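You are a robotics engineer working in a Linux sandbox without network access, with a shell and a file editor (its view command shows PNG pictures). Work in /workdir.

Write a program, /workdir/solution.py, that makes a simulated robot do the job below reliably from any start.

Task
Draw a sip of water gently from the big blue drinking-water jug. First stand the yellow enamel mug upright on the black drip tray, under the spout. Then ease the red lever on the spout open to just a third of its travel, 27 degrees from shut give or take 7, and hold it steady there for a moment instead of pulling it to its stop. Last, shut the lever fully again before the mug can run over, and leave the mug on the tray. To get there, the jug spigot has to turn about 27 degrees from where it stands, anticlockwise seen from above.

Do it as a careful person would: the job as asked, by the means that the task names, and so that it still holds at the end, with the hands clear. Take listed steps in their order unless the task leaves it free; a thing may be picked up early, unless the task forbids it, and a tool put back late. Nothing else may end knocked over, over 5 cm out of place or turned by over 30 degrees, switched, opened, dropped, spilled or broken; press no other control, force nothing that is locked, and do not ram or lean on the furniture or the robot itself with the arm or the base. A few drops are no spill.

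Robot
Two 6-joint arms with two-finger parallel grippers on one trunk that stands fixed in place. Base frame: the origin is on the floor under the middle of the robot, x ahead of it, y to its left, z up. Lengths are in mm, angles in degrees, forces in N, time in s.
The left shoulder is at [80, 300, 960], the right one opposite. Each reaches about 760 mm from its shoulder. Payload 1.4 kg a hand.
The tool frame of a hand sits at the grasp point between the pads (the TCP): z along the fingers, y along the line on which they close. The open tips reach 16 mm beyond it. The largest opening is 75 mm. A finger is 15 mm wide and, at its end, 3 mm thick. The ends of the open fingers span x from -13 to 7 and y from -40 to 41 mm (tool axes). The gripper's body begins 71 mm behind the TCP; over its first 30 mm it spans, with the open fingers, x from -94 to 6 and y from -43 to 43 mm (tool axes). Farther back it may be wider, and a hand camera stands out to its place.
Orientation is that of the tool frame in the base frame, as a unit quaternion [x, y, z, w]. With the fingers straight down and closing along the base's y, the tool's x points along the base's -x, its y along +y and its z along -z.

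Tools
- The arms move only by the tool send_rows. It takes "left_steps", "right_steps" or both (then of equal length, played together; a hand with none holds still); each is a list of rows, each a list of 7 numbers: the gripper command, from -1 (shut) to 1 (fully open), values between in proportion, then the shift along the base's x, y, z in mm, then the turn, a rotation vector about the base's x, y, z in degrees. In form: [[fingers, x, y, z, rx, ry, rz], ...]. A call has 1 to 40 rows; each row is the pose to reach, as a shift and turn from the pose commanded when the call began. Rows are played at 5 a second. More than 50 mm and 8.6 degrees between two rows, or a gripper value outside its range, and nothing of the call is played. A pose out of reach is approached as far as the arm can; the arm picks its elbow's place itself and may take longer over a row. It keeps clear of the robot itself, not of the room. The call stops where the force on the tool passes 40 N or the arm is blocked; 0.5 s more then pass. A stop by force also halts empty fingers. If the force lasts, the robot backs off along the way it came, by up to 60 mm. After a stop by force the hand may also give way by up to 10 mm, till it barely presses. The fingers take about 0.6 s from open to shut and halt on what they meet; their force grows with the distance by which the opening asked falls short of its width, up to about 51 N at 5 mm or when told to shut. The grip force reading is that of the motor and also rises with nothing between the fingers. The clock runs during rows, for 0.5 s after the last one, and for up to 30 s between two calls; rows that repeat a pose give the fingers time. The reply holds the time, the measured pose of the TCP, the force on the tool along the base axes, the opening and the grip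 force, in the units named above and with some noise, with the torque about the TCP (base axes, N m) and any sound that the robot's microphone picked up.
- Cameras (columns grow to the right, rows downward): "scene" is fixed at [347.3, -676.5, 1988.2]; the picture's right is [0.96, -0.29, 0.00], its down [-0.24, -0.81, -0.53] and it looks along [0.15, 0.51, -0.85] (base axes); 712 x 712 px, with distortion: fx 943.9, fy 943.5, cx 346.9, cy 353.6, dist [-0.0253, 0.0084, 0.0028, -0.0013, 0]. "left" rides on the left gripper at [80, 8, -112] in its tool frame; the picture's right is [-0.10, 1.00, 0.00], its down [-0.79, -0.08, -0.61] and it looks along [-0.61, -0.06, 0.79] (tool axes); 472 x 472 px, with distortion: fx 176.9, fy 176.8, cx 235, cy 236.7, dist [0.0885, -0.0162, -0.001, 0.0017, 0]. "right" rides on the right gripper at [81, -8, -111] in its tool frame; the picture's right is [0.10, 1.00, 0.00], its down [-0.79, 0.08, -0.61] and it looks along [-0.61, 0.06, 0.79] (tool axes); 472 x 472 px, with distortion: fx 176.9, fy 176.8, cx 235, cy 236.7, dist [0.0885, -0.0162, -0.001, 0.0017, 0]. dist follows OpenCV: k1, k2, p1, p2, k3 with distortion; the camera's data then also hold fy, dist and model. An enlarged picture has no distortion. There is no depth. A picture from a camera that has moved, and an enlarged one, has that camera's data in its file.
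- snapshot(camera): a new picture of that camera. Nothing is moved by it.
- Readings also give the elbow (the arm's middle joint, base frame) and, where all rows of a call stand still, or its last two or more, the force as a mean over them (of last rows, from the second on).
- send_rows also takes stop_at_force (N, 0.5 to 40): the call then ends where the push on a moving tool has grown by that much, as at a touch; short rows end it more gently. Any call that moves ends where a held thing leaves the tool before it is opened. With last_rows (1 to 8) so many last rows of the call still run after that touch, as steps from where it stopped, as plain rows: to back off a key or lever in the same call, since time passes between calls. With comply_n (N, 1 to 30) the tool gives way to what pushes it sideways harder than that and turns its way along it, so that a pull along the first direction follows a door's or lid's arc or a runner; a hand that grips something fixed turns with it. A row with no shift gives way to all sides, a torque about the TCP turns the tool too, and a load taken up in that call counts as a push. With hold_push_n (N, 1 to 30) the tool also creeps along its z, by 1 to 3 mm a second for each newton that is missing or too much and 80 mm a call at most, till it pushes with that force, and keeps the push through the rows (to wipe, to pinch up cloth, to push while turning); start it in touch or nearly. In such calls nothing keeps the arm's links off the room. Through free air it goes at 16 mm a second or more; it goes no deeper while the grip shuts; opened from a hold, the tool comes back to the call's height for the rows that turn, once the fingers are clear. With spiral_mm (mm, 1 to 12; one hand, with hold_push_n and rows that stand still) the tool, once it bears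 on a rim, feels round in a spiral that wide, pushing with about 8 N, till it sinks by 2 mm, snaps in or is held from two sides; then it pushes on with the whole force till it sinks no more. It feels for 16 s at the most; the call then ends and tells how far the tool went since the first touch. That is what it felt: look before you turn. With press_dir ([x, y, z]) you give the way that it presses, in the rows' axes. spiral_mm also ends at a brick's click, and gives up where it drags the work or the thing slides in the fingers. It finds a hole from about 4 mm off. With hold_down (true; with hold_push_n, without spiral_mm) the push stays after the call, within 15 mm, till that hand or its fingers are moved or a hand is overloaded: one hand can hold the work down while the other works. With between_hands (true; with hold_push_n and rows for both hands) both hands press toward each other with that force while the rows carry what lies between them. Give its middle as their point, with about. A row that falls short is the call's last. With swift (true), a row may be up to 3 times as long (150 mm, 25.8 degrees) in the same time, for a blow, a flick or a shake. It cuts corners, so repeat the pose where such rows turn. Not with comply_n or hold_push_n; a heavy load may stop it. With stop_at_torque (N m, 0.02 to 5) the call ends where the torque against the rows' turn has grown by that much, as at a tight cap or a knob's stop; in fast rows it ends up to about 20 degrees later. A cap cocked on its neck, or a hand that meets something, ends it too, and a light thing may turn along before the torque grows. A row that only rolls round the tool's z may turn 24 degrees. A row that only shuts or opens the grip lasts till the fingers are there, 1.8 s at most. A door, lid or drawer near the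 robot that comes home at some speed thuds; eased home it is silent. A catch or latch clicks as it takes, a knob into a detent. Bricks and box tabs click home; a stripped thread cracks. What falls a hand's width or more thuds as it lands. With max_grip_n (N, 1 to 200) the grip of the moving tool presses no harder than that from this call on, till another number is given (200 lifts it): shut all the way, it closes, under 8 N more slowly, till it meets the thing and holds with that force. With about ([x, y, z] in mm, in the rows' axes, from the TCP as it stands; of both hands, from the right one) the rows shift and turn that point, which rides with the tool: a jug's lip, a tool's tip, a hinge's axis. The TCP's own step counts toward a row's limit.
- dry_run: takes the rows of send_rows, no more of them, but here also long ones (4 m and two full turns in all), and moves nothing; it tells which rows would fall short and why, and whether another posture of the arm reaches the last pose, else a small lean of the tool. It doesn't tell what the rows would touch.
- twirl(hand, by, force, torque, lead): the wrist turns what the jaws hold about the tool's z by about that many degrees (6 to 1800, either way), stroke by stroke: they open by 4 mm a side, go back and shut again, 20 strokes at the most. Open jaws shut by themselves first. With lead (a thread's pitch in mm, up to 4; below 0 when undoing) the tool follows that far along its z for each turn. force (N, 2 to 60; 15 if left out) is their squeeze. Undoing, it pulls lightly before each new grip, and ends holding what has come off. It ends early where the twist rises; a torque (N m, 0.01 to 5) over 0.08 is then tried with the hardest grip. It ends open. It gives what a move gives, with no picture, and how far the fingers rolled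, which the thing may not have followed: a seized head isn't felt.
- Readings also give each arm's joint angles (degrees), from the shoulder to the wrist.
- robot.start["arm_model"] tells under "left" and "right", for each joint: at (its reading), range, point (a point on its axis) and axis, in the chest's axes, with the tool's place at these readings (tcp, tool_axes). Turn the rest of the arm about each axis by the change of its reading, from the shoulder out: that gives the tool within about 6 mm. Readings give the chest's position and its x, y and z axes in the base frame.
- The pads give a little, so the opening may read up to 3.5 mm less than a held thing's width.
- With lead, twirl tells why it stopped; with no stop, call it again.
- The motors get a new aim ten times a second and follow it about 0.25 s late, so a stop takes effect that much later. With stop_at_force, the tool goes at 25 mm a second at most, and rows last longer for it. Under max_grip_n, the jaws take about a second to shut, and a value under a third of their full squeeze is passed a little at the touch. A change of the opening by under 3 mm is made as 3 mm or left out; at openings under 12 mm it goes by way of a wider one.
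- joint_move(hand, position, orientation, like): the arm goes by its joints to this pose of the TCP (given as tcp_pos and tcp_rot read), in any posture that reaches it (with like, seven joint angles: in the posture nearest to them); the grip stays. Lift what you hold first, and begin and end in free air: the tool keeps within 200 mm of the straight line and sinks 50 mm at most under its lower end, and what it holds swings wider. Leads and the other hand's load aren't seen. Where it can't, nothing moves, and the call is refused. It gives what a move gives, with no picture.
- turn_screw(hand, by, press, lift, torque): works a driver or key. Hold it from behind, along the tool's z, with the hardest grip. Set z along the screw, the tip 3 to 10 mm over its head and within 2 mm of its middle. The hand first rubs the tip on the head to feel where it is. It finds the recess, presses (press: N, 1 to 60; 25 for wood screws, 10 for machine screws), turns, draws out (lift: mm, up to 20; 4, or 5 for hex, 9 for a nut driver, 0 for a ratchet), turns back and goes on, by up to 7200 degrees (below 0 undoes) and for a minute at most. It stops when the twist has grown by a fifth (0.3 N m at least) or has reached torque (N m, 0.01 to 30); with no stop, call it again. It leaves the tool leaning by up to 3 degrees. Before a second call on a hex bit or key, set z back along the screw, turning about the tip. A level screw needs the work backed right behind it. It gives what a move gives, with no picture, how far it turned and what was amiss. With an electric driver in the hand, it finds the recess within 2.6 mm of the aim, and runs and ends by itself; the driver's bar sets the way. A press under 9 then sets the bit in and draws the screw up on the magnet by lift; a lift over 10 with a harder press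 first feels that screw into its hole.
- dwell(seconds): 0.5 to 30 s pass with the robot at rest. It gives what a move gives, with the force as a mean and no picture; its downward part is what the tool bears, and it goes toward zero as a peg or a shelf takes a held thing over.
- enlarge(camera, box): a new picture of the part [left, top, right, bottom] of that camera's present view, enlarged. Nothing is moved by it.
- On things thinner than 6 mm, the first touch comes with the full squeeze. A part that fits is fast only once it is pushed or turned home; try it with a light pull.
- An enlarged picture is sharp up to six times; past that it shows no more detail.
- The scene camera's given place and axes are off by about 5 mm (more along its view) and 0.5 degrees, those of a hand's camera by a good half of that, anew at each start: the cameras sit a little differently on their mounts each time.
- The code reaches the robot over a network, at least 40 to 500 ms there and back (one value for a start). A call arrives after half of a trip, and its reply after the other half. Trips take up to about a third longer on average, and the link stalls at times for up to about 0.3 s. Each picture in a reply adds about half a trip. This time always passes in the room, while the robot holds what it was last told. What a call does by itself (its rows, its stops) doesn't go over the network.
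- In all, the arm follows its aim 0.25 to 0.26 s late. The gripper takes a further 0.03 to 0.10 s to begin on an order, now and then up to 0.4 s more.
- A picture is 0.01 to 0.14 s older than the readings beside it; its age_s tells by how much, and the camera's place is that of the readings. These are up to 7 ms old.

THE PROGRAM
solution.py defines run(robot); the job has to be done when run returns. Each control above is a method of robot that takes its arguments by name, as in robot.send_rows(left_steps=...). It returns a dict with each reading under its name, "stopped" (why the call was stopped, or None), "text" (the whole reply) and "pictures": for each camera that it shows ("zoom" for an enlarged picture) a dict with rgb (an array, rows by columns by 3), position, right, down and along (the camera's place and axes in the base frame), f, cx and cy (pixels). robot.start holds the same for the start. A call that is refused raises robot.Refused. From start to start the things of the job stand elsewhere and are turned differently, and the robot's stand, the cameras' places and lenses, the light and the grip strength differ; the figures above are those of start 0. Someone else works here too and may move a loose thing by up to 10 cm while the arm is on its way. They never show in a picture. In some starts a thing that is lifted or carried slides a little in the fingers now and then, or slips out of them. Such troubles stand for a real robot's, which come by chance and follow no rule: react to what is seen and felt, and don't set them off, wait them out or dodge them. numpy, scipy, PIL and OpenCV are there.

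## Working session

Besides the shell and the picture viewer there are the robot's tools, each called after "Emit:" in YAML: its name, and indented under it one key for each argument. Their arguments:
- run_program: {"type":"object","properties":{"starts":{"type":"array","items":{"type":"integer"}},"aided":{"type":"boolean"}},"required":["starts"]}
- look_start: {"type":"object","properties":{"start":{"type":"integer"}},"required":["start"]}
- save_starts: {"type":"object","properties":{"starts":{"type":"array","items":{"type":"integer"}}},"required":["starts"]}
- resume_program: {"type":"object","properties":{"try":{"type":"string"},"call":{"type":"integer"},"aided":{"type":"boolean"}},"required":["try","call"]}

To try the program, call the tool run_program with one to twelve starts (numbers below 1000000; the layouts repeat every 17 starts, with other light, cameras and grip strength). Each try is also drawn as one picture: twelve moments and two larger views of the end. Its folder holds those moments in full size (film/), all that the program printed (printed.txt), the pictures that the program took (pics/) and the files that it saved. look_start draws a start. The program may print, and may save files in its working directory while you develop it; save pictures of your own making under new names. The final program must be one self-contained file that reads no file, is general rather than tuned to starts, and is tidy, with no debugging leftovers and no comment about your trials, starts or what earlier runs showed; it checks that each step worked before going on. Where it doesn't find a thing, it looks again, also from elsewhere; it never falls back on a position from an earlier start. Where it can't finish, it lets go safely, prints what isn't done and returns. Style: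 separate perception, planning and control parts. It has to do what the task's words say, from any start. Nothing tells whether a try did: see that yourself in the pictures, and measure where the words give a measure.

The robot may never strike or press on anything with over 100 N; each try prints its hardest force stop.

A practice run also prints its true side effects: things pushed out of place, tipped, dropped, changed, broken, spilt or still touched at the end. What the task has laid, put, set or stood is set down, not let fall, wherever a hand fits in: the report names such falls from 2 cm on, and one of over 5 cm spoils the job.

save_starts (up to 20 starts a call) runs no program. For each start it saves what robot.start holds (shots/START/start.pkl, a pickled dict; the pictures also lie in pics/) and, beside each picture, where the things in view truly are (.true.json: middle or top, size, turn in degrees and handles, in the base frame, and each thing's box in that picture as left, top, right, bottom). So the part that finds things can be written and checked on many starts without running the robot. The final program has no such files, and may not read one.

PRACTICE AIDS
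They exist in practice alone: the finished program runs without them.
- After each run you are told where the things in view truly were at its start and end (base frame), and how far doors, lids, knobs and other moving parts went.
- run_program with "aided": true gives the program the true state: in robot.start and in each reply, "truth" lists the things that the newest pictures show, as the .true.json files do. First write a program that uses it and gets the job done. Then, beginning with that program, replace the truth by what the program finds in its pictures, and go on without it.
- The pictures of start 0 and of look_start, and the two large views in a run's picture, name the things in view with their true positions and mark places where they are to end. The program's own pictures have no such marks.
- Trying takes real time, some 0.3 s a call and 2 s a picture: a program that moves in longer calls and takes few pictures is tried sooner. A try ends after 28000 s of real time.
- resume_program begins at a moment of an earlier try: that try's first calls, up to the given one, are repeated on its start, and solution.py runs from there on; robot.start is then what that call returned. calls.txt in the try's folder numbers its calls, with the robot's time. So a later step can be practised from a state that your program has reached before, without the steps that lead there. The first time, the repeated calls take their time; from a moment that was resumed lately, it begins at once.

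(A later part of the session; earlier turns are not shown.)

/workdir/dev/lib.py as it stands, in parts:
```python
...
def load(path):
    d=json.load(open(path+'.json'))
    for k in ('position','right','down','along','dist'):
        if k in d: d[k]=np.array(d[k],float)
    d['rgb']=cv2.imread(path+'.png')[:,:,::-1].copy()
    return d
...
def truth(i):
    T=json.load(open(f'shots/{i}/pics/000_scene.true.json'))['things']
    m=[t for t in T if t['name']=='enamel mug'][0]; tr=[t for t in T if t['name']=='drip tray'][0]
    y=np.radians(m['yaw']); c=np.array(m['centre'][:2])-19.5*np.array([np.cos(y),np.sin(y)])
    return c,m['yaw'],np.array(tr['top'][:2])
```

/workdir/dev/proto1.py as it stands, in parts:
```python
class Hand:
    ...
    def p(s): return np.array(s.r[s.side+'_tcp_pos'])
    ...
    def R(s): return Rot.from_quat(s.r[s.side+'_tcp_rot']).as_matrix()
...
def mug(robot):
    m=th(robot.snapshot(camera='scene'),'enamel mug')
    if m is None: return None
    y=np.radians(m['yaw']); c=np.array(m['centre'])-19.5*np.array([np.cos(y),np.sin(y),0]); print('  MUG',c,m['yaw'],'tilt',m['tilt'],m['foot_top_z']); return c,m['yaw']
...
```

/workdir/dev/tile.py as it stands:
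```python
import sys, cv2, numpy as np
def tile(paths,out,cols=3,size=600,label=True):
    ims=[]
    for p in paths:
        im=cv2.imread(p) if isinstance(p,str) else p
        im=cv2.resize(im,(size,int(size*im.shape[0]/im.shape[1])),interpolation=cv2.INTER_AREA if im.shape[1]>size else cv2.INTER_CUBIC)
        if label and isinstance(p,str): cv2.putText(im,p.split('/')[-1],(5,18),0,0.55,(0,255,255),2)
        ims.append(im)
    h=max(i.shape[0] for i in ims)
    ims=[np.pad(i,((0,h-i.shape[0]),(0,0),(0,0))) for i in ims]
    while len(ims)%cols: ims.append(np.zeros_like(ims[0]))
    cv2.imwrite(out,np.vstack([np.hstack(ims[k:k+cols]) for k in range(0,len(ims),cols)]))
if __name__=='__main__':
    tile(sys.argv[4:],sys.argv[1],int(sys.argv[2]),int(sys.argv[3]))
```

View /workdir/dev/t.png

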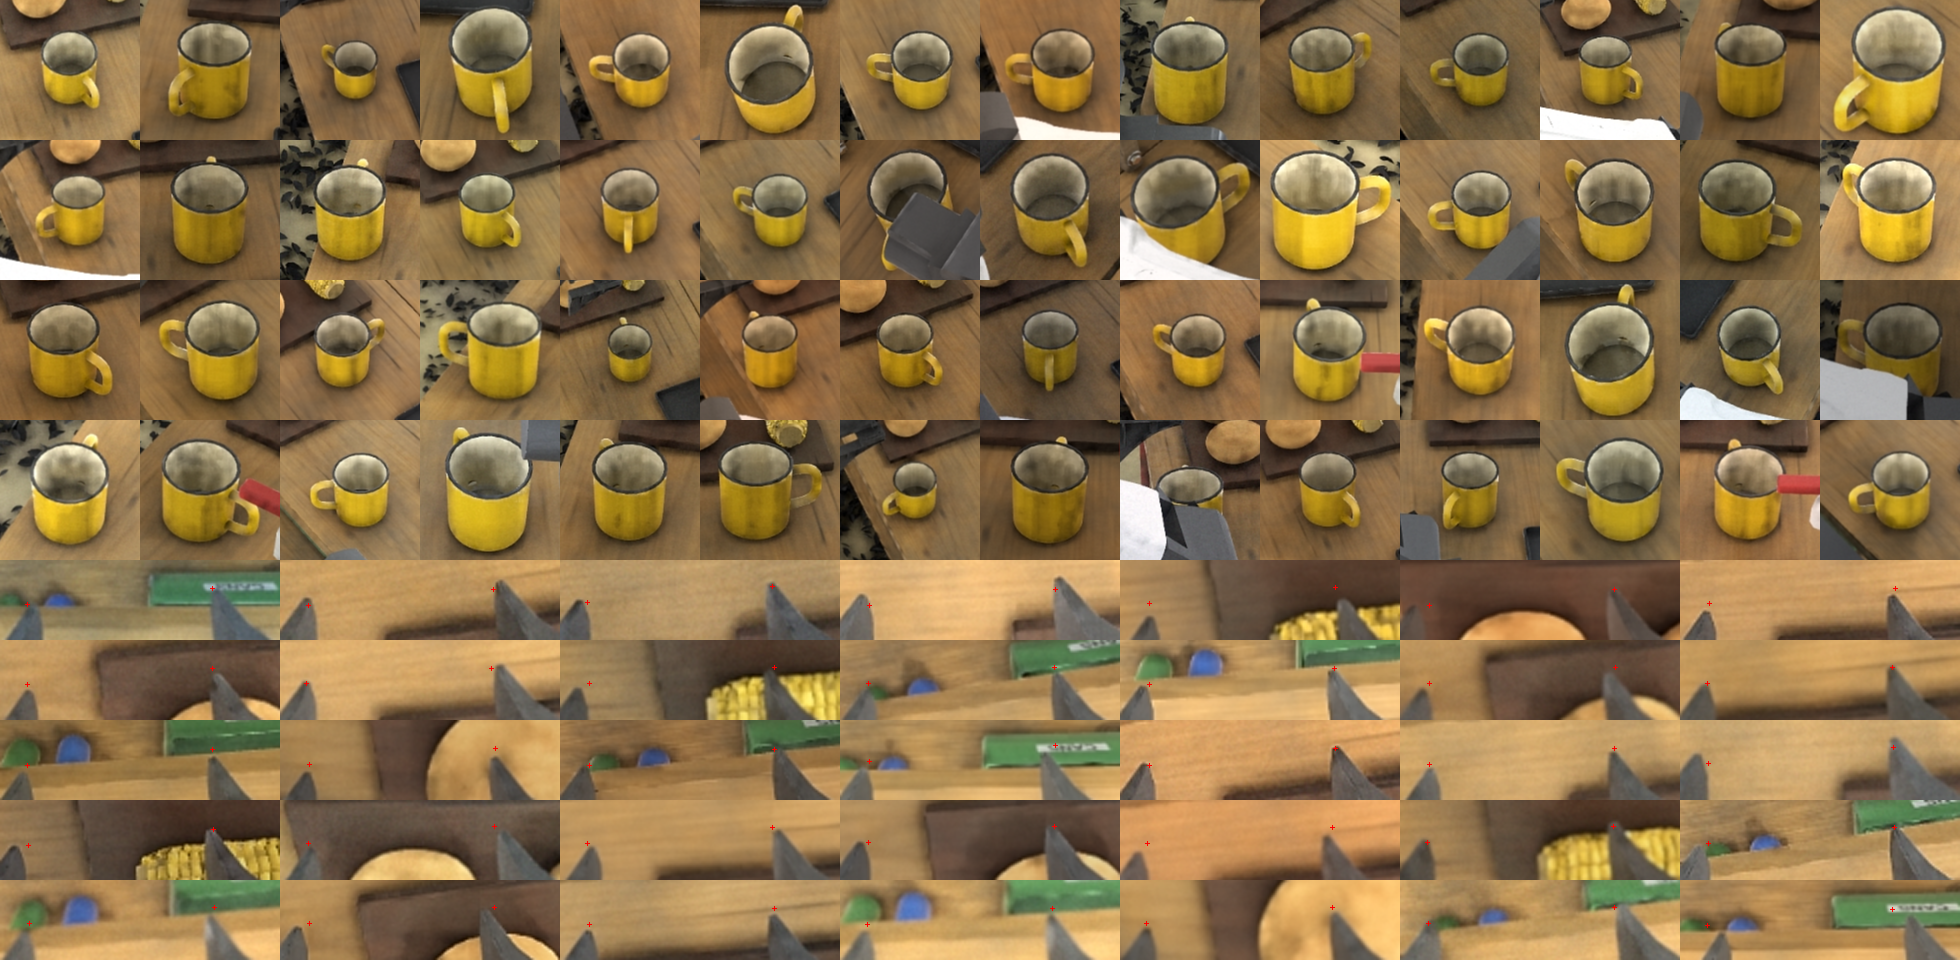

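```bash
cd /workdir; mkdir -p src; cat > src/10_head.py <<'EOF'
"""Draw a sip of water: stand the mug under the spout, ease the lever open, shut it again.

Lengths are in mm and angles in degrees, in the robot's base frame unless stated.
"""
from dataclasses import dataclass

import cv2
import numpy as np
from scipy.optimize import least_squares
from scipy.spatial.transform import Rotation

# ----------------------------------------------------------------------------
# The things of the job
# ----------------------------------------------------------------------------
TABLE_Z = 800.0
MUG_RADIUS, MUG_HEIGHT, MUG_BEAD = 40.0, 80.0, 3.5
HANDLE_LINE = np.array([(48, 68), (58, 67), (68, 63), (73, 53), (73, 43), (72, 33),
                        (66, 25), (57, 21), (48, 20)], float)      # radius, height
TRAY_HALF, TRAY_RIM, TRAY_FLOOR = 85.0, 12.0, 4.0
LEVER_HEIGHT = 248.0                       # of its middle, over the table
LEVER_LOW, LEVER_HIGH = np.array([-50.0, -9.0, -6.0]), np.array([5.0, 9.0, 6.0])  # from the pivot
SPOUT_OFFSET = np.array([-10.0, 0.0, 0.0])                                        # from the pivot
SIP_ANGLE = 27.0

UP = np.array([0.0, 0.0, 1.0])


class Trouble(Exception):
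    """The job cannot be carried on."""


def turn(vector):
    """Rotation matrix of a rotation vector."""
    return Rotation.from_rotvec(vector, degrees=True).as_matrix()


def turn_vector(matrix):
    return Rotation.from_matrix(matrix).as_rotvec(degrees=True)


def heading(angle):
    """Level unit vector(s) at that angle from the x axis."""
    angle = np.radians(angle)
    return np.stack([np.cos(angle), np.sin(angle), np.zeros_like(angle)], axis=-1)


def bearing(vector):
    return np.degrees(np.arctan2(vector[..., 1], vector[..., 0]))


def wrap(angle):
    return (angle + 180.0) % 360.0 - 180.0


def level(vector):
    return vector * [1.0, 1.0, 0.0]


@dataclass
class Pose:
    p: np.ndarray
    R: np.ndarray

    @staticmethod
    def upright(position, yaw=0.0):
        return Pose(np.asarray(position, float), turn(UP * yaw))

    def place(self, local):
        return self.p + np.asarray(local) @ self.R.T

    def local(self, points):
        return (np.asarray(points) - self.p) @ self.R

    def shifted(self, shift):
        return Pose(self.p + shift, self.R)

    def swung(self, centre, angle):
        """This pose turned about the vertical through a point."""
        spin = turn(UP * angle)
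        return Pose(centre + spin @ (self.p - centre), spin @ self.R)

    @property
    def yaw(self):
        return float(bearing(self.R[:, 0]))

    @property
    def lean(self):
        return float(np.degrees(np.arccos(np.clip(self.R[2, 2], -1.0, 1.0))))


EOF
cat > src/20_perception.py <<'EOF'
# ----------------------------------------------------------------------------
# Perception
# ----------------------------------------------------------------------------
class View:
    """A picture with its camera. `mount` corrects the camera's place, in its own axes."""

    def __init__(self, picture, mount=(0.0, 0.0, 0.0)):
        axes = np.array([picture["right"], picture["down"], picture["along"]], float).T
        self.pose = Pose(np.asarray(picture["position"], float) + axes @ mount, axes)
        self.focal = np.array([picture["f"], picture.get("fy", picture["f"])], float)
        self.centre = np.array([picture["cx"], picture["cy"]], float)
        self.dist = np.asarray(picture.get("dist", np.zeros(5)), float)
        self.rgb = np.asarray(picture["rgb"], np.uint8)
        self.r, self.g, self.b = cv2.split(cv2.GaussianBlur(self.rgb.astype(np.float32), (0, 0), 0.7))

    def project(self, points):
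        """Pixels of points; far outside the picture for those that the lens cannot see."""
        seen = self.pose.local(points)
        depth = np.maximum(seen[..., 2], 1e-3)
        x, y = seen[..., 0] / depth, seen[..., 1] / depth
        r2 = x * x + y * y
        k1, k2, p1, p2, k3 = self.dist
        radial = 1 + r2 * (k1 + r2 * (k2 + r2 * k3))
        bent = np.stack([x * radial + 2 * p1 * x * y + p2 * (r2 + 2 * x * x),
                         y * radial + 2 * p2 * x * y + p1 * (r2 + 2 * y * y)], axis=-1)
        return np.where((r2 < 4.0)[..., None], bent * self.focal + self.centre, -1e4)

    def rays(self, pixels):
        matrix = np.eye(3)
        matrix[[0, 1], [0, 1]], matrix[:2, 2] = self.focal, self.centre
        flat = cv2.undistortPoints(np.asarray(pixels, float).reshape(-1, 1, 2), matrix, self.dist)[:, 0]
        rays = np.c_[flat, np.ones(len(flat))] @ self.pose.R.T
        return rays / np.linalg.norm(rays, axis=1, keepdims=True)

    def at_height(self, pixel, z):
        """Where the ray of a pixel meets a level plane, or None."""
        ray = self.rays(pixel)[0]
        reach = (z - self.pose.p[2]) / ray[2] if abs(ray[2]) > 1e-3 else -1.0
        return self.pose.p + reach * ray if reach > 0 else None

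    def scale(self, point):
        """Pixels per mm at a point."""
        return self.focal[0] / max(self.pose.local(point)[2], 1.0)

    def inside(self, pixels):
        return np.all((pixels >= 1) & (pixels <= np.array(self.r.shape[::-1]) - 2), axis=-1)

    def read(self, field, pixels):
        """Values of a map at pixels."""
        flat = pixels.reshape(-1, 2).astype(np.float32)
        grid = np.resize(flat, (len(flat) // 1024 + 1, 1024, 2))
        values = cv2.remap(field, grid, None, cv2.INTER_LINEAR, borderMode=cv2.BORDER_REPLICATE)
        return values.ravel()[:len(flat)].reshape(pixels.shape[:-1])

    def share(self, field, points):
        """Mean of a map over points (last but one axis); what lies outside counts as 0."""
        pixels = self.project(points)
        return (self.read(field, pixels) * self.inside(pixels)).mean(axis=-1)

    def yellow(self):
        strength = ramp((self.g - self.b) / (self.g + self.b + 12), 0.38, 0.56)
        return strength * ramp(self.g / (self.r + 1), 0.58, 0.68) * ramp(self.r / (self.g + 1), 0.9, 1.0)

    def red(self):
        return ramp((self.r - np.maximum(self.g, self.b)) / (self.r + 15), 0.3, 0.45) \
            * ramp((self.b + 12) / (self.g + 12), 0.6, 0.75)

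    def blue(self):
        return ramp((self.b - self.r) / (self.b + 15), 0.15, 0.35)

    def black(self):
        return ramp((self.b + 8) / (self.r + 8), 0.66, 0.8) * ramp(-self.g, -130, -100)


def ramp(values, low, high):
    return np.clip((values - low) / (high - low), 0.0, 1.0).astype(np.float32)


@dataclass
class Sighting:
    pose: Pose
    support: float          # share of the outline that lies on an edge of the picture


def trace(corners, closed=True, spacing=2.0):
    """Points along a polyline, and the direction of travel at each."""
    corners = np.asarray(corners, float)
    if closed:
        corners = np.vstack([corners, corners[:1]])
    legs = np.diff(corners, axis=0)
    ends = np.r_[0.0, np.cumsum(np.linalg.norm(legs, axis=1))]
    marks = np.arange(spacing / 2, ends[-1], spacing)
    leg = np.searchsorted(ends, marks, side="right") - 1
    along = legs[leg] / np.diff(ends)[leg, None]
    return corners[leg] + along * (marks - ends[leg])[:, None], along


def box_outline(low, high, rounding):
    """Outline function of a box with rounded edges."""
    signs = np.array([(x, y, z) for x in (-1, 1) for y in (-1, 1) for z in (-1, 1)], float)
    core = (low + high) / 2 + signs * ((high - low) / 2 - rounding)
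    bulges = np.array([(1, 0, 0), (0, 1, 0), (0, 0, 1), (1, 1, 0), (1, 0, 1), (0, 1, 1), (1, 1, 1)], float)
    bulges *= rounding / np.linalg.norm(bulges, axis=1, keepdims=True)
    vertices = (core[:, None] + signs[:, None] * bulges).reshape(-1, 3)

    def outline(eye):
        ahead = (low + high) / 2 - eye
        axes = Rotation.align_vectors([ahead], [UP])[0].as_matrix()
        seen = (vertices - eye) @ axes
        hull = cv2.convexHull((1e3 * seen[:, :2] / seen[:, 2:]).astype(np.float32), returnPoints=False)
        return trace(vertices[hull[:, 0]], spacing=float(np.max(high - low)) / 40)
    return outline


def mug_outline(eye):
    """Border of the yellow wall that faces the eye."""
    half = np.degrees(np.arccos(min(MUG_RADIUS / np.linalg.norm(eye[:2]), 0.9)))
    arc = MUG_RADIUS * heading(bearing(eye) + np.linspace(-half, half, 25))
    return trace(np.vstack([arc[::-1] + UP * 0.8, arc + UP * (MUG_HEIGHT - MUG_BEAD)]), spacing=3.0)


lever_outline = box_outline(LEVER_LOW, LEVER_HIGH, 2.5)
tray_outline = box_outline(np.array([-TRAY_HALF, -TRAY_HALF, 0.0]),
                           np.array([TRAY_HALF, TRAY_HALF, TRAY_RIM]), 2.0)


def find_edges(view, field, pixels, normals, reach):
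    """Offset along each normal to the steepest fall of the map, and how steep that is."""
    offsets = np.arange(-np.ceil(reach) - 2, np.ceil(reach) + 2.1, 0.5)
    profile = view.read(field, pixels[:, None] + normals[:, None] * offsets[:, None])
    fall, offsets = profile[:, :-6] - profile[:, 6:], offsets[3:-3]
    best = np.argmax(fall * np.exp(-0.5 * (offsets / reach) ** 2), axis=1).clip(1, len(offsets) - 2)
    before, peak, after = (fall[np.arange(len(fall)), best + k] for k in (-1, 0, 1))
    refine = np.clip((after - before) / np.maximum(2 * (2 * peak - before - after), 1e-6), -1, 1)
    return offsets[best] + 0.5 * refine, peak * view.inside(pixels)


def fit_outline(view, field, outline, guess, spread, reach, contrast):
    """Move a body till its outline lies where the map falls off.

    outline(eye) gives points and directions that run clockwise round the body as seen from the
    eye, in the body's frame. spread tells how far the guess may be off: shifts along x, y, z,
    then turns about them. reach is the first search distance in mm.
    """
    spread = np.asarray(spread, float)

    def posed(change):
        return Pose(guess.p + change[:3] * spread[:3], turn(change[3:] * spread[3:]) @ guess.R)

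    change, support = np.zeros(6), 0.0
    scale = view.scale(guess.p)
    slack = max(0.7, 0.5 * scale)
    for search in np.geomspace(max(reach * scale, 3 * slack), 3 * slack, 7):
        pose = posed(change)
        points, along = outline(pose.local(view.pose.p))
        pixels = view.project(pose.place(points))
        travel = view.project(pose.place(points + 0.1 * along)) - pixels
        length = np.linalg.norm(travel, axis=1)
        normals = travel[:, ::-1] * [1, -1] / np.maximum(length, 1e-9)[:, None]
        offsets, steepness = find_edges(view, field, pixels, normals, search)
        size = length * view.inside(pixels)
        if size.sum() < 1e-6:
            return Sighting(guess, 0.0)
        weight = ramp(steepness, contrast / 2, contrast * 1.5) * size / size.mean()

        def misses(trial):
            return np.sum((view.project(posed(trial).place(points)) - pixels) * normals, axis=1) - offsets

        slopes = np.stack([(misses(change + 0.01 * unit) + offsets) / 0.01 for unit in np.eye(6)], axis=1)
        step = np.zeros(6)
        for width in np.geomspace(search, max(search / 4, slack), 5):
            trust = weight / (1 + ((slopes @ step - offsets) / width) ** 2) ** 2 / (4 * width ** 2)
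            step = np.linalg.solve(slopes.T @ (slopes * trust[:, None]) + np.eye(6),
                                   slopes.T @ (trust * offsets) - change)
        change = change + step
        agree = (np.abs(misses(change)) < 2 * slack) & (steepness > contrast)
        support = float(np.sum(size * agree) / max(length.sum(), 1e-9))
    return Sighting(posed(change), support)


def grid_around(centre, radius, step, heights=(0.0,)):
    marks = np.arange(-radius, radius + 1e-6, step)
    return centre + np.stack(np.meshgrid(marks, marks, heights), axis=-1).reshape(-1, 3)


def best_apart(places, scores, count, gap):
    """The best-scoring places that lie at least a gap apart."""
    scores, chosen = scores.copy(), []
    while len(chosen) < count and scores.max() > 0.15:
        chosen.append(places[scores.argmax()])
        scores[np.linalg.norm(places - chosen[-1], axis=1) < gap] = -1.0
    return chosen


def mug_likeness(view, yellow, feet):
    """For each foot point: yellow where an upright mug's wall would be, less yellow round it."""
    facing = bearing(view.pose.p - feet)[:, None]

    def share(marks):
        radius, angle, height = np.array(marks, float).T
        return view.share(yellow, feet[:, None] + radius[:, None] * heading(facing + angle) + height[:, None] * UP)

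    wall = [(MUG_RADIUS, a, h) for a in (-55, -28, 0, 28, 55) for h in (9, 28, 47, 66)]
    beside = [(MUG_RADIUS + 11, a, h) for a in (-82, 82) for h in (10, 35, 60)]
    beyond = [(MUG_RADIUS, a, h) for a in (-40, 0, 40) for h in (-11, MUG_HEIGHT + 8)]
    return share(wall) - share(beside + beyond)


def fit_mug(view, guess, spread, reach):
    """The mug's pose near a guess, or None; its origin is the middle of its foot."""
    seen = fit_outline(view, view.g - view.b, mug_outline, guess, spread, reach, contrast=14.0)
    pose = seen.pose
    front = MUG_RADIUS * heading(bearing(pose.local(view.pose.p)) + np.linspace(-55, 55, 15))
    wall = pose.place(np.vstack([front + UP * h for h in (10, 25, 40, 55)]))
    bead = view.read(view.r, view.project(pose.place(front + UP * (MUG_HEIGHT - MUG_BEAD / 2))))
    dark_bead = np.median(bead) < 0.72 * np.median(view.read(view.r, view.project(wall)))
    return seen if seen.support > 0.45 and dark_bead and view.share(view.yellow(), wall) > 0.45 else None


def find_mug(view, feet, spread):
    """The mug at the best of many trial places, or None."""
    likeness = mug_likeness(view, view.yellow(), feet)
    found = [fit_mug(view, Pose.upright(foot), spread, 12.0) for foot in best_apart(feet, likeness, 4, 40.0)]
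    return max(filter(None, found), key=lambda seen: seen.support, default=None)


HANDLE_YAWS = np.arange(-180.0, 180.0, 4.0)


def handle_evidence(view, mug):
    """For each of HANDLE_YAWS, how well a handle that points there matches the picture."""
    points = mug.p + HANDLE_LINE[:, :1] * heading(HANDLE_YAWS[:, None]) + HANDLE_LINE[:, 1:] * mug.R[:, 2]
    pixels = view.project(points)
    sight = view.pose.p - points
    sight /= np.linalg.norm(sight, axis=-1, keepdims=True)
    line = mug.local(points[..., None, :] + sight[..., None, :] * np.arange(0.0, 160.0, 4.0)[:, None])
    hidden = np.any((np.linalg.norm(line[..., :2], axis=-1) < MUG_RADIUS + 1) & (line[..., 2] < MUG_HEIGHT), axis=-1)
    wall = np.zeros(view.r.shape, np.float32)
    border = view.project(mug.place(mug_outline(mug.local(view.pose.p))[0]))
    cv2.fillPoly(wall, [np.round(border).astype(np.int32)], 1.0)
    telling = ~hidden & view.inside(pixels) & (view.read(wall, pixels) < 0.1)
    return np.sum(telling * (view.read(view.yellow(), pixels) - 0.3), axis=1)


def fit_lever(view, guess, spread, reach):
    """The lever's pose near a guess, or None; its origin is the pivot and it points along -x."""
    seen = fit_outline(view, view.r - view.g, lever_outline, guess, spread, reach, contrast=10.0)
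    return seen if seen.support > 0.5 and view.share(view.red(), seen.pose.place(lever_core())) > 0.5 else None


def lever_core():
    return np.array([(x, y, 0.0) for x in np.linspace(LEVER_LOW[0] + 5, -5, 9) for y in (-4, 0, 4)])


def red_blobs(view):
    """Middle pixel and area of each patch of red."""
    _, _, stats, middles = cv2.connectedComponentsWithStats((view.red() > 0.5).astype(np.uint8))
    return [(middle, area) for middle, area in zip(middles[1:], stats[1:, cv2.CC_STAT_AREA]) if area >= 25]


def find_lever(view):
    """The shut lever in a view from above: a red bar of its size with the blue jug behind it."""
    jug = np.array([(x, y, z) for x in (110, 170) for y in (-40, 0, 40) for z in (20, 80)], float)
    blue, found = view.blue(), []
    for pixel, area in red_blobs(view):
        middle = view.at_height(pixel, TABLE_Z + LEVER_HEIGHT)
        if middle is None or not 250 < area / view.scale(middle) ** 2 < 2000 or np.linalg.norm(middle[:2]) > 1100:
            continue
        for yaw in np.arange(-60.0, 61.0, 20.0):
            guess = Pose.upright(middle - heading(yaw) * (LEVER_LOW[0] + LEVER_HIGH[0]) / 2, yaw)
            seen = fit_lever(view, guess, (8, 8, 0, 0, 0, 15), 8.0)
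            if seen and view.share(blue, seen.pose.place(jug)) > 0.2:
                found.append(seen)
    return max(found, key=lambda seen: seen.support, default=None)


def find_tray(view, expected):
    """The tray within a hand's length of an upright pose, or None."""
    black = view.black()
    square = np.array([(x, y, 0.0) for x in (-1, -0.5, 0, 0.5, 1) for y in (-1, -0.5, 0, 0.5, 1)
                       if max(abs(x), abs(y)) == 1]) @ expected.R.T
    places = grid_around(expected.p, 120.0, 8.0)
    inner, outer = (view.share(black, places[:, None] + square * (TRAY_HALF + d) + UP * 6) for d in (-10, 12))
    nearness = 1e-3 * np.linalg.norm(places - expected.p, axis=1)
    found = [fit_outline(view, black, tray_outline, Pose(place, expected.R), (15, 15, 0, 0, 0, 8), 16.0, 0.3)
             for place in best_apart(places, inner - outer - nearness, 3, 25.0)]
    return max((seen for seen in found if seen.support > 0.3), key=lambda seen: seen.support, default=None)


EOF
cat > dev/ptest.py <<'EOF'
import sys,time; sys.path.insert(0,'dev')
from lib import truth, load
import pickle, json
exec(open('src/10_head.py').read()+open('src/20_perception.py').read())
np.set_printoptions(precision=1,suppress=True,linewidth=160)
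def draw(im,view,pose,outline,col,k=1):
    pts=view.project(pose.place(outline(pose.local(view.pose.p))[0]))
    for u in pts: cv2.circle(im,tuple(np.round((u+.5)*k-.5).astype(int)),1,col,-1) if abs(u).max()<3000 else 0
if __name__=='__main__':
  for i in range(57):
    s=pickle.load(open(f'shots/{i}/start.pkl','rb')); v=View(s['pictures']['scene']); m,y,t=truth(i); t0=time.time()
    L=find_lever(v); out=f'{i:2d} '
    if L is None: print(i,'NO LEVER'); continue
    off=L.pose.p[:2]-t-[10,0]; out+=f'lever {off} yaw {L.pose.yaw:5.1f} s {L.support:.2f} |'
    sp=Pose.upright(level(L.pose.place(SPOUT_OFFSET))+UP*TABLE_Z,L.pose.yaw)
    T=find_tray(v,sp); out+=(f' tray {T.pose.p[:2]-t-off} {T.pose.yaw:4.1f} s {T.support:.2f} |' if T else ' NO TRAY |')
    M=find_mug(v,grid_around(np.array([500,0,800.]),450,10),(15,15,0,0,0,0))
    if M:
        e=handle_evidence(v,M.pose); out+=f' mug {M.pose.p[:2]-m-off} s {M.support:.2f} handle {wrap(HANDLE_YAWS[e.argmax()]-y):4.0f} {e.max():.1f}'
    else: out+=' NO MUG'
    print(out,f'{time.time()-t0:.1f}s')
EOF
python3 dev/ptest.py
```

```text
 0 lever [ 0.7 -5.5] yaw  -3.9 s 0.86 | tray [0.5 0.4] -0.1 s 0.93 | mug [0.9 0.4] s 0.72 handle   -2 2.9 0.2s
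 1 lever [ -2.  -15.1] yaw   5.0 s 0.65 | tray [0.7 0.1] -0.4 s 0.67 | mug [-0.3 -0.5] s 0.72 handle    5 2.6 0.2s
 2 lever [-2.7  6.8] yaw   2.1 s 1.00 | tray [-1.5 -0.6] -0.6 s 0.92 | mug [-3.1  5.1] s 0.74 handle    0 -0.1 0.3s
 3 lever [5.7 8.6] yaw  -0.1 s 1.00 | tray [2.  0.8]  0.2 s 0.74 | mug [-0.3  0. ] s 0.59 handle    2 2.8 0.1s
 4 lever [15.8 14.8] yaw   3.8 s 0.89 | tray [ 2.7 -2.5]  0.1 s 0.68 | mug [-1.6 -1.8] s 0.63 handle    0 0.2 0.3s
 5 lever [ 4.3 -6. ] yaw  -3.6 s 0.74 | tray [-0.6  4. ]  0.2 s 0.84 | mug [-0.7  6.5] s 0.54 handle    1 -1.1 0.2s
 6 lever [3.8 4.1] yaw   4.4 s 0.77 | tray [ 1.8 -0.7]  0.2 s 0.92 | mug [-0.6 -1.5] s 0.52 handle    1 0.8 0.1s
 7 lever [ 5.7 11.5] yaw  -0.7 s 1.00 | tray [-0.1 -2. ] -0.3 s 0.65 | mug [-5.5  0.6] s 0.81 handle    2 1.5 0.2s
 8 lever [ 1.7 10.4] yaw   3.6 s 0.87 | tray [-0.1 -2.7] -0.7 s 0.95 | mug [0.2 4.9] s 0.83 handle  167 0.0 0.2s
 9 lever [1.8 0.7] yaw   4.3 s 0.76 | tray [ 2.5 -2.2] -0.9 s 0.53 | mug [3.5 2.6] s 0.78 handle   -3 0.8 0.1s
10 lever [ 5.9 10.8] yaw  -3.8 s 0.90 | tray [1.2 4. ] -0.3 s 0.94 | mug [0.5 7.9] s 0.71 handle    7 1.4 0.2s
11 lever [9.7 5.6] yaw   3.6 s 0.99 | tray [-0.3 -2. ] -0.6 s 0.64 | mug [1.4 1.3] s 0.80 handle   -4 2.9 0.3s
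12 lever [ 3.2 -5.9] yaw  -2.3 s 0.75 | tray [0.3 3.4] -0.0 s 0.67 | mug [0.6 6.1] s 0.80 handle  130 0.1 0.2s
13 lever [-13.8  -6.4] yaw  -4.6 s 0.73 | tray [1.2 0.2] -0.3 s 0.43 | mug [1.9 2.1] s 0.50 handle    3 3.2 0.1s
14 lever [10.5  4.5] yaw   3.2 s 1.00 | tray [-0.6 -2.2]  0.5 s 0.81 | mug [-1.   2.6] s 0.80 handle    3 1.6 0.3s
15 lever [1.5 5.2] yaw   4.4 s 0.71 | tray [ 1.1 -4.1]  0.0 s 0.51 | mug [0.8 0.8] s 0.87 handle  176 -0.2 0.1s
16 NO LEVER
17 lever [ 1.6 -2.7] yaw  -4.4 s 0.84 | tray [1.5 0.5]  0.2 s 0.86 | mug [2.1 0.2] s 0.76 handle   -2 2.9 0.3s
18 lever [13.5  2.6] yaw  -2.2 s 0.97 | tray [ 1.2 -1.4] -0.1 s 0.88 | mug [-2.9 -0.8] s 0.79 handle    1 1.4 0.3s
19 lever [-11.8   7.9] yaw   4.2 s 0.88 | tray [-0.3 -0.9] -0.1 s 0.92 | mug [-1.7  0.7] s 0.78 handle    4 0.8 0.2s
20 lever [ 0.9 -0.3] yaw  -4.1 s 0.73 | tray [1.1 0.7] -0.3 s 0.88 | NO MUG 0.1s
21 lever [-2.1 -7.7] yaw  -4.2 s 0.76 | tray [ 3.6 -1.2] -0.2 s 0.76 | mug [ 1.1 -0.5] s 0.50 handle    0 3.4 0.2s
22 lever [ 2.1 -1.9] yaw  -3.7 s 0.73 | tray [ 0.3 -0.9] -0.3 s 0.82 | mug [-0.3 -0.6] s 0.51 handle    1 1.1 0.1s
23 lever [-1.2  1.9] yaw   5.5 s 0.65 | tray [ 0.4 -3.3] -0.0 s 0.46 | mug [-3.9 -4.7] s 0.55 handle   -3 0.3 0.1s
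24 lever [ -0.7 -15. ] yaw  -3.2 s 0.82 | tray [ 0.  -1.5] -0.9 s 0.62 | mug [-0.3  3. ] s 0.85 handle    6 1.8 0.3s
25 lever [ 0.5 13.1] yaw   4.4 s 0.69 | tray [ 2.9 -0.7]  0.7 s 0.82 | mug [ 1.  -2.3] s 0.53 handle    3 -0.2 0.1s
26 lever [-4.3 15.5] yaw   3.4 s 0.69 | tray [-15.4  -2.6] -0.2 s 0.62 | mug [-1.5  1.5] s 0.79 handle   -3 1.6 0.2s
27 lever [-2.4 -6.1] yaw  -3.9 s 0.71 | tray [ 0.6 -0.9]  0.2 s 0.89 | mug [-1.7  1.9] s 0.84 handle   -1 0.3 0.2s
28 lever [2.7 2.1] yaw   4.3 s 0.72 | tray [1.6 0.4] -0.5 s 0.57 | mug [2.8 0.9] s 0.56 handle   -4 3.9 0.2s
29 lever [4.7 7. ] yaw   4.0 s 0.72 | tray [ 2.8 -2.4]  0.4 s 0.89 | mug [ 1.1 -0.2] s 0.59 handle    6 1.4 0.1s
30 lever [5.1 3.2] yaw   3.4 s 0.84 | tray [ 0.5 -1.7] -0.5 s 0.90 | mug [2.6 1.7] s 0.85 handle   -1 0.1 0.2s
31 lever [-9.8  8.5] yaw   3.4 s 0.76 | tray [ 0.4 -1.4]  0.0 s 0.59 | mug [-3.9  3. ] s 0.66 handle    3 1.6 0.3s
32 lever [ 2.3 -2.2] yaw   2.8 s 0.98 | tray [ 1.8 -2. ]  0.0 s 0.82 | mug [1.7 1.9] s 0.84 handle  152 -1.2 0.2s
33 lever [-2.3 -1.1] yaw   4.4 s 0.86 | tray [-41.3  -6.1] -0.6 s 0.31 | mug [4.1 2.2] s 0.71 handle  155 -0.3 0.3s
34 lever [15.5  7. ] yaw   3.5 s 0.89 | tray [ 1.1 -4. ] -0.6 s 0.75 | mug [2.8 0.2] s 0.73 handle   -2 3.4 0.3s
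35 lever [-3.7 10.5] yaw   4.9 s 0.84 | tray [0.7 0.4] -0.5 s 0.75 | mug [0.5 0.1] s 0.63 handle    1 1.1 0.2s
36 lever [-4.   6.3] yaw   3.8 s 0.89 | tray [ 0.8 -2.4] -0.5 s 0.81 | mug [-2.4  0.2] s 0.79 handle    0 1.5 0.2s
37 lever [17.6 10.3] yaw   4.2 s 0.76 | tray [ 4.6 -4.1]  1.1 s 0.75 | mug [2.3 2.4] s 0.75 handle  158 -0.6 0.1s
38 lever [0.8 6.8] yaw   5.9 s 0.63 | tray [ 2.9 -1.8]  0.1 s 0.82 | mug [ 0.6 -3.3] s 0.53 handle    0 0.8 0.1s
39 lever [6.1 1.2] yaw  -5.0 s 0.73 | tray [1.  3.2]  0.2 s 0.83 | mug [-0.4  2.8] s 0.50 handle    5 -1.0 0.1s
40 lever [ 3.5 -0.6] yaw   2.0 s 0.92 | tray [1.1 0.6] -0.4 s 0.98 | mug [-2.2  2.7] s 0.62 handle   -3 0.3 0.2s
41 lever [-9.  3.] yaw   5.8 s 0.67 | tray [-0.9 -1.7]  0.3 s 0.74 | NO MUG 0.1s
42 lever [4.  0.2] yaw  -4.3 s 0.62 | tray [-20.9   1.1] -0.4 s 0.67 | mug [-0.2  6.4] s 0.67 handle   -1 -1.1 0.1s
43 lever [-8.9 14.1] yaw   4.1 s 0.72 | tray [-0.7 -2.7]  0.2 s 0.55 | mug [-2.5  0.1] s 0.56 handle    1 1.8 0.2s
44 lever [ 7.3 -1. ] yaw   1.8 s 0.98 | tray [ 2.2 -1.8] -0.2 s 0.95 | mug [2.2 2.1] s 0.74 handle    7 1.8 0.2s
45 lever [  4.2 -15.2] yaw  -4.0 s 1.00 | tray [0.5 2.6] -0.0 s 0.96 | mug [-0.1  0.5] s 0.57 handle  160 -0.1 0.1s
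46 lever [-2.7  8.6] yaw   5.3 s 0.66 | tray [ 1.1 -0.5]  0.7 s 0.86 | mug [-0.7  1.9] s 0.60 handle  158 -0.4 0.1s
47 lever [-1.   0.1] yaw   3.0 s 0.82 | tray [ 0.7 -2.6]  0.2 s 0.85 | mug [ 0.4 -0.6] s 0.88 handle   -5 0.7 0.1s
48 lever [ 3.3 -4.3] yaw   2.9 s 0.97 | tray [ 2.3 -0.5] -0.4 s 0.85 | mug [1.8 2.6] s 0.73 handle    3 2.3 0.3s
49 lever [1.5 8.8] yaw   1.4 s 0.83 | tray [ 0.6 -4.9]  0.5 s 0.75 | mug [-0.3  0.4] s 0.88 handle -172 -0.3 0.1s
50 lever [0.  5.3] yaw   3.6 s 0.96 | tray [ 0.  -4.5] -0.2 s 0.94 | NO MUG 0.2s
51 lever [ 4.8 -1.8] yaw   5.2 s 0.73 | tray [ 2.  -0.4] -0.0 s 0.58 | mug [ 5.4 -2.1] s 0.75 handle   -2 3.0 0.2s
52 lever [ 4.2 -2.6] yaw   3.8 s 0.80 | tray [-0.3 -0.9] -0.3 s 0.92 | mug [-0.6  0.3] s 0.67 handle    1 1.3 0.1s
53 lever [ 9.7 -5.7] yaw   4.5 s 0.67 | tray [ 3.1 -2. ] -0.4 s 0.94 | mug [ 1.3 -0.9] s 0.53 handle    0 1.1 0.1s
54 lever [1.  2.9] yaw   4.4 s 0.70 | tray [ 1.6 -0.7] -0.4 s 0.86 | mug [1.1 3.3] s 0.58 handle  146 -0.5 0.1s
55 lever [10.5  6.4] yaw   4.0 s 0.86 | tray [ 3.4 -1.3] -0.0 s 0.56 | mug [2.1 0.2] s 0.58 handle    4 0.9 0.2s
56 lever [-5.8 -7.7] yaw  -4.0 s 0.74 | tray [-0.   1.6] -0.6 s 0.81 | mug [2.  1.5] s 0.65 handle   -3 1.2 0.1s
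```

```bash
cd /workdir; cat > dev/dims.py <<'EOF'
import sys; sys.path.insert(0,'dev')
from ptest import *
from tile import tile
ims=[]
for path,g in (('runs/002_start1/pics/001_zoom',[685,-10,1036]),('runs/003_start10/pics/044_zoom',[735,-10,1048]),('runs/003_start10/pics/039_zoom',[735,-10,1048]),('runs/003_start1/pics/044_zoom',[685,-10,1048])):
    v=View(load(path)); res=[]
    for w in (16,17,18):
      for h in (8,9,10,11,12):
        for r in (1.5,2.5,3.2):
            o=box_outline(np.array([-50,-w/2,-h/2]),np.array([5,w/2,h/2]),r)
            s=fit_outline(v,v.r-v.g,o,Pose.upright(g),(10,10,10,.5,.5,1),8,10)
            res.append((s.support,w,h,r,s.pose.p,s.pose.yaw,o,s))
    res.sort(key=lambda r:-r[0]); print(path); [print('  ',r[:6]) for r in res[:5]]
    im=v.rgb[:,:,::-1].copy(); draw(im,v,res[0][7].pose,res[0][6],(0,255,0)); ims.append(im)
for path,g in (('runs/002_start1/pics/002_zoom',[517,112,790]),('runs/003_start10/pics/009_right',[535,86,800]),('runs/003_start10/pics/012_right',[535,86,800]),('runs/003_start10/pics/025_right',[730,-8,819]),('runs/003_start1/pics/009_right',[517,125,800])):
    v=View(load(path)); s=fit_outline(v,v.g-v.b,mug_outline,Pose.upright(g),(10,10,10,5,5,0),12,14); print(path,s.pose.p,turn_vector(s.pose.R),s.support)
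    k=1 if 'zoom' in path else 2
    im=cv2.resize(v.rgb[:,:,::-1],None,fx=k,fy=k,interpolation=cv2.INTER_CUBIC); draw(im,v,s.pose,mug_outline,(0,0,255),k)
    if k==2:
        c=(v.project(s.pose.place([0,0,40]))*2).astype(int); im=cv2.getRectSubPix(im,(500,500),(int(c[0]),int(c[1])))
    ims.append(im)
tile(ims,'dev/t.png',3,500)
EOF
python3 dev/dims.py
```

```text
runs/002_start1/pics/001_zoom
   (1.0, 16, 9, 1.5, array([ 684.6,  -16.6, 1040.5]), 0.1453807223837205)
   (1.0, 16, 10, 1.5, array([ 684.6,  -16.2, 1040.1]), -0.1788115020743665)
   (1.0, 16, 10, 2.5, array([ 684.5,  -19.1, 1042. ]), 0.14844112593916867)
   (1.0, 16, 11, 1.5, array([ 685.2,   -9.6, 1035.6]), -0.17208254282015292)
   (1.0, 16, 11, 2.5, array([ 684.5,  -18.5, 1041.6]), -0.21612917581069493)
runs/003_start10/pics/044_zoom
   (0.9427493882003102, 18, 8, 2.5, array([ 748.1,   -6.3, 1064.1]), 0.44607139645624666)
   (0.9357789038129081, 18, 9, 3.2, array([ 748.3,   -6.3, 1064.2]), 0.5174260989868461)
   (0.9281204362929436, 18, 9, 2.5, array([ 749.3,   -6.3, 1064.9]), 0.4636787219626339)
   (0.9241545926396326, 18, 8, 3.2, array([ 746.3,   -6.4, 1063.2]), 0.48371134155102946)
   (0.9198868844875627, 18, 8, 1.5, array([ 750.5,   -6.3, 1065.4]), 0.43089484738059847)
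runs/003_start10/pics/039_zoom
   (1.0, 16, 8, 1.5, array([ 727.3,   -7.1, 1057.2]), 0.5339206853573719)
   (1.0, 16, 10, 1.5, array([ 729.9,   -7.1, 1058.6]), 0.415477252788253)
   (1.0, 16, 10, 2.5, array([ 727.1,   -7.1, 1057.4]), 0.5460913785827506)
   (1.0, 16, 10, 3.2, array([ 724.7,   -7.1, 1056.5]), 0.4788057384219272)
   (1.0, 16, 11, 2.5, array([ 729.5,   -7. , 1058.5]), 0.5183778330396374)
runs/003_start1/pics/044_zoom
   (1.0, 16, 12, 2.5, array([ 693.7,  -15.2, 1039.4]), 0.922601924357069)
   (1.0, 16, 12, 3.2, array([ 691.2,  -15.3, 1038.6]), 0.8188827401742579)
   (0.966577315933534, 16, 11, 1.5, array([ 695. ,  -15.2, 1040.2]), 0.8962780534362158)
   (0.8698734219468793, 16, 11, 2.5, array([ 692.2,  -15.3, 1039.4]), 0.7775573128832931)
   (0.8519338250949418, 16, 11, 3.2, array([ 690.1,  -15.4, 1038.8]), 0.6916229386898712)
runs/002_start1/pics/002_zoom [515.  114.2 796.4] [1.3 0.8 0. ] 0.7670794389335861
runs/003_start10/pics/009_right [539.6  87.2 810.2] [-2.4 -5.8  0. ] 0.9323460543039818
runs/003_start10/pics/012_right [539.6  88.3 810.1] [-0.9 -6.6  0. ] 0.9164011401470828
runs/003_start10/pics/025_right [734.4  -7.  828.8] [ 1.4 -7.8  0. ] 0.8850742457631462
runs/003_start1/pics/009_right [528.1 118.9 798.2] [-0.7 -1.7  0. ] 0.7066624677536492
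```

View /workdir/dev/t.png

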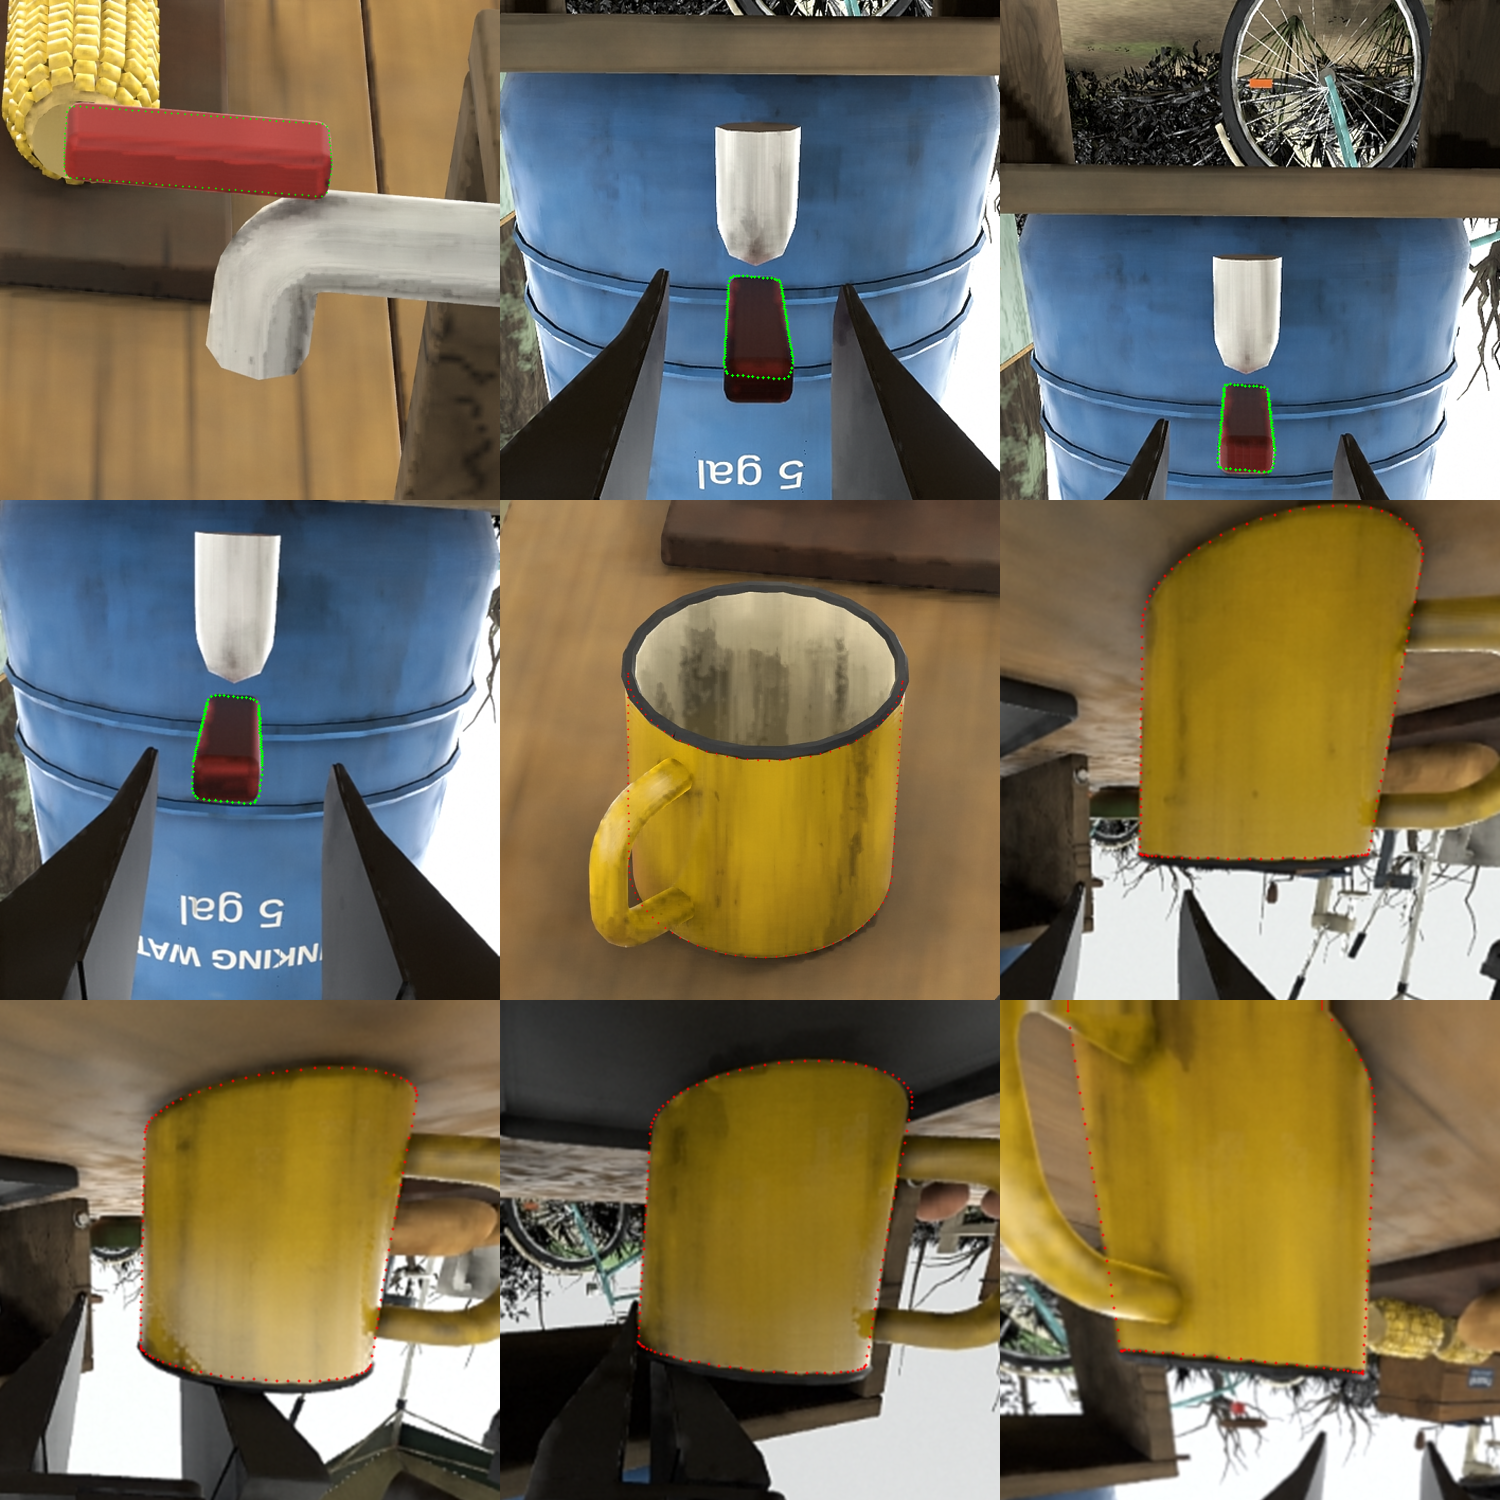

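```bash
cd /workdir; python3 - <<'EOF'
import re
p='src/10_head.py'; s=open(p).read()
s=s.replace("np.array([-50.0, -9.0, -6.0]), np.array([5.0, 9.0, 6.0])","np.array([-50.0, -8.0, -6.0]), np.array([5.0, 8.0, 6.0])")
s=s.replace("MUG_RADIUS, MUG_HEIGHT, MUG_BEAD = 40.0, 80.0, 3.5","MUG_RADIUS, MUG_HEIGHT, MUG_BEAD, MUG_FILLET = 40.0, 80.0, 3.5, 3.0")
s=s.replace('''    def shifted(self, shift):''','''    def __matmul__(self, inner):
        return Pose(self.place(inner.p), self.R @ inner.R)

    def inverse(self):
        return Pose(-self.p @ self.R, self.R.T)

    def shifted(self, shift):''')
open(p,'w').write(s)
p='src/20_perception.py'; s=open(p).read()
s=s.replace('''    """A picture with its camera. `mount` corrects the camera's place, in its own axes."""

    def __init__(self, picture, mount=(0.0, 0.0, 0.0)):
        axes = np.array([picture["right"], picture["down"], picture["along"]], float).T
        self.pose = Pose(np.asarray(picture["position"], float) + axes @ mount, axes)
''','''    """A picture with its camera."""

    def __init__(self, picture):
        axes = np.array([picture["right"], picture["down"], picture["along"]], float).T
        self.pose = Pose(np.asarray(picture["position"], float), Rotation.from_matrix(axes).as_matrix())
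''')
s=s.replace('''    arc = MUG_RADIUS * heading(bearing(eye) + np.linspace(-half, half, 25))
    return trace(np.vstack([arc[::-1] + UP * 0.8, arc + UP * (MUG_HEIGHT - MUG_BEAD)]), spacing=3.0)
''','''    out = heading(bearing(eye) + np.linspace(-half, half, 25))
    dip = np.arctan2(out @ eye - MUG_RADIUS, max(eye[2] - MUG_FILLET, 1.0))[:, None]
    foot = (MUG_RADIUS - MUG_FILLET * (1 - np.cos(dip))) * out + MUG_FILLET * (1 - np.sin(dip)) * UP
    return trace(np.vstack([foot[::-1], MUG_RADIUS * out + UP * (MUG_HEIGHT - MUG_BEAD)]), spacing=3.0)


FINGER_EDGE = np.array([(-30, 0, -5), (-8, 0, 16), (7, 0, 16), (7, 2.5, 16), (8, 6, 0), (11, 15, -25)], float)


def fingers_outline(opening):
    """Outline function of both fingers' ends, in the tool frame."""
    edge = FINGER_EDGE + [0.0, opening / 2, 0.0]
    points, along = trace(edge, closed=False, spacing=1.0)
    mirror = np.array([1.0, -1.0, 1.0])
    both = np.vstack([points, points * mirror]), np.vstack([along, -along * mirror])
    return lambda eye: both
''')
open(p,'w').write(s)
EOF
cat > dev/fing.py <<'EOF'
import sys; sys.path.insert(0,'dev')
from ptest import *
import ptest
from tile import tile
# camera in tool frame from start reading
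def mount(i,side):
    s=pickle.load(open(f'shots/{i}/start.pkl','rb')); v=View(s['pictures'][side]); T=Pose(np.array(s[side+'_tcp_pos']),Rotation.from_quat(s[side+'_tcp_rot']).as_matrix())
    return T.inverse()@v.pose
ims=[];V=[]
for i,n in ((1,'039'),(1,'044'),(10,'039'),(10,'044')):
    v=View(load(f'runs/003_start{i}/pics/{n}_zoom')); v.pose=mount(i,'right'); V.append(v)
    o=fingers_outline(45.); s=fit_outline(v,v.r-v.b,o,Pose(np.zeros(3),np.eye(3)),(4,4,4,0,0,0),8,15); print(s.pose.p,s.support)
    im=v.rgb[:,:,::-1].copy(); draw(im,v,s.pose,o,(0,255,0)); ims.append(im)
tile(ims,'dev/t.png',4,472)
EOF
python3 dev/fing.py
```

```text
[-1.5 -1.1 -2.2] 0.4649403188349973
[-2.9 -0.9 -6.8] 0.6721573963365235
[-4.8  1.9 -3. ] 0.4227435789334683
[-3.9  2.  -5. ] 0.668710839038751
```

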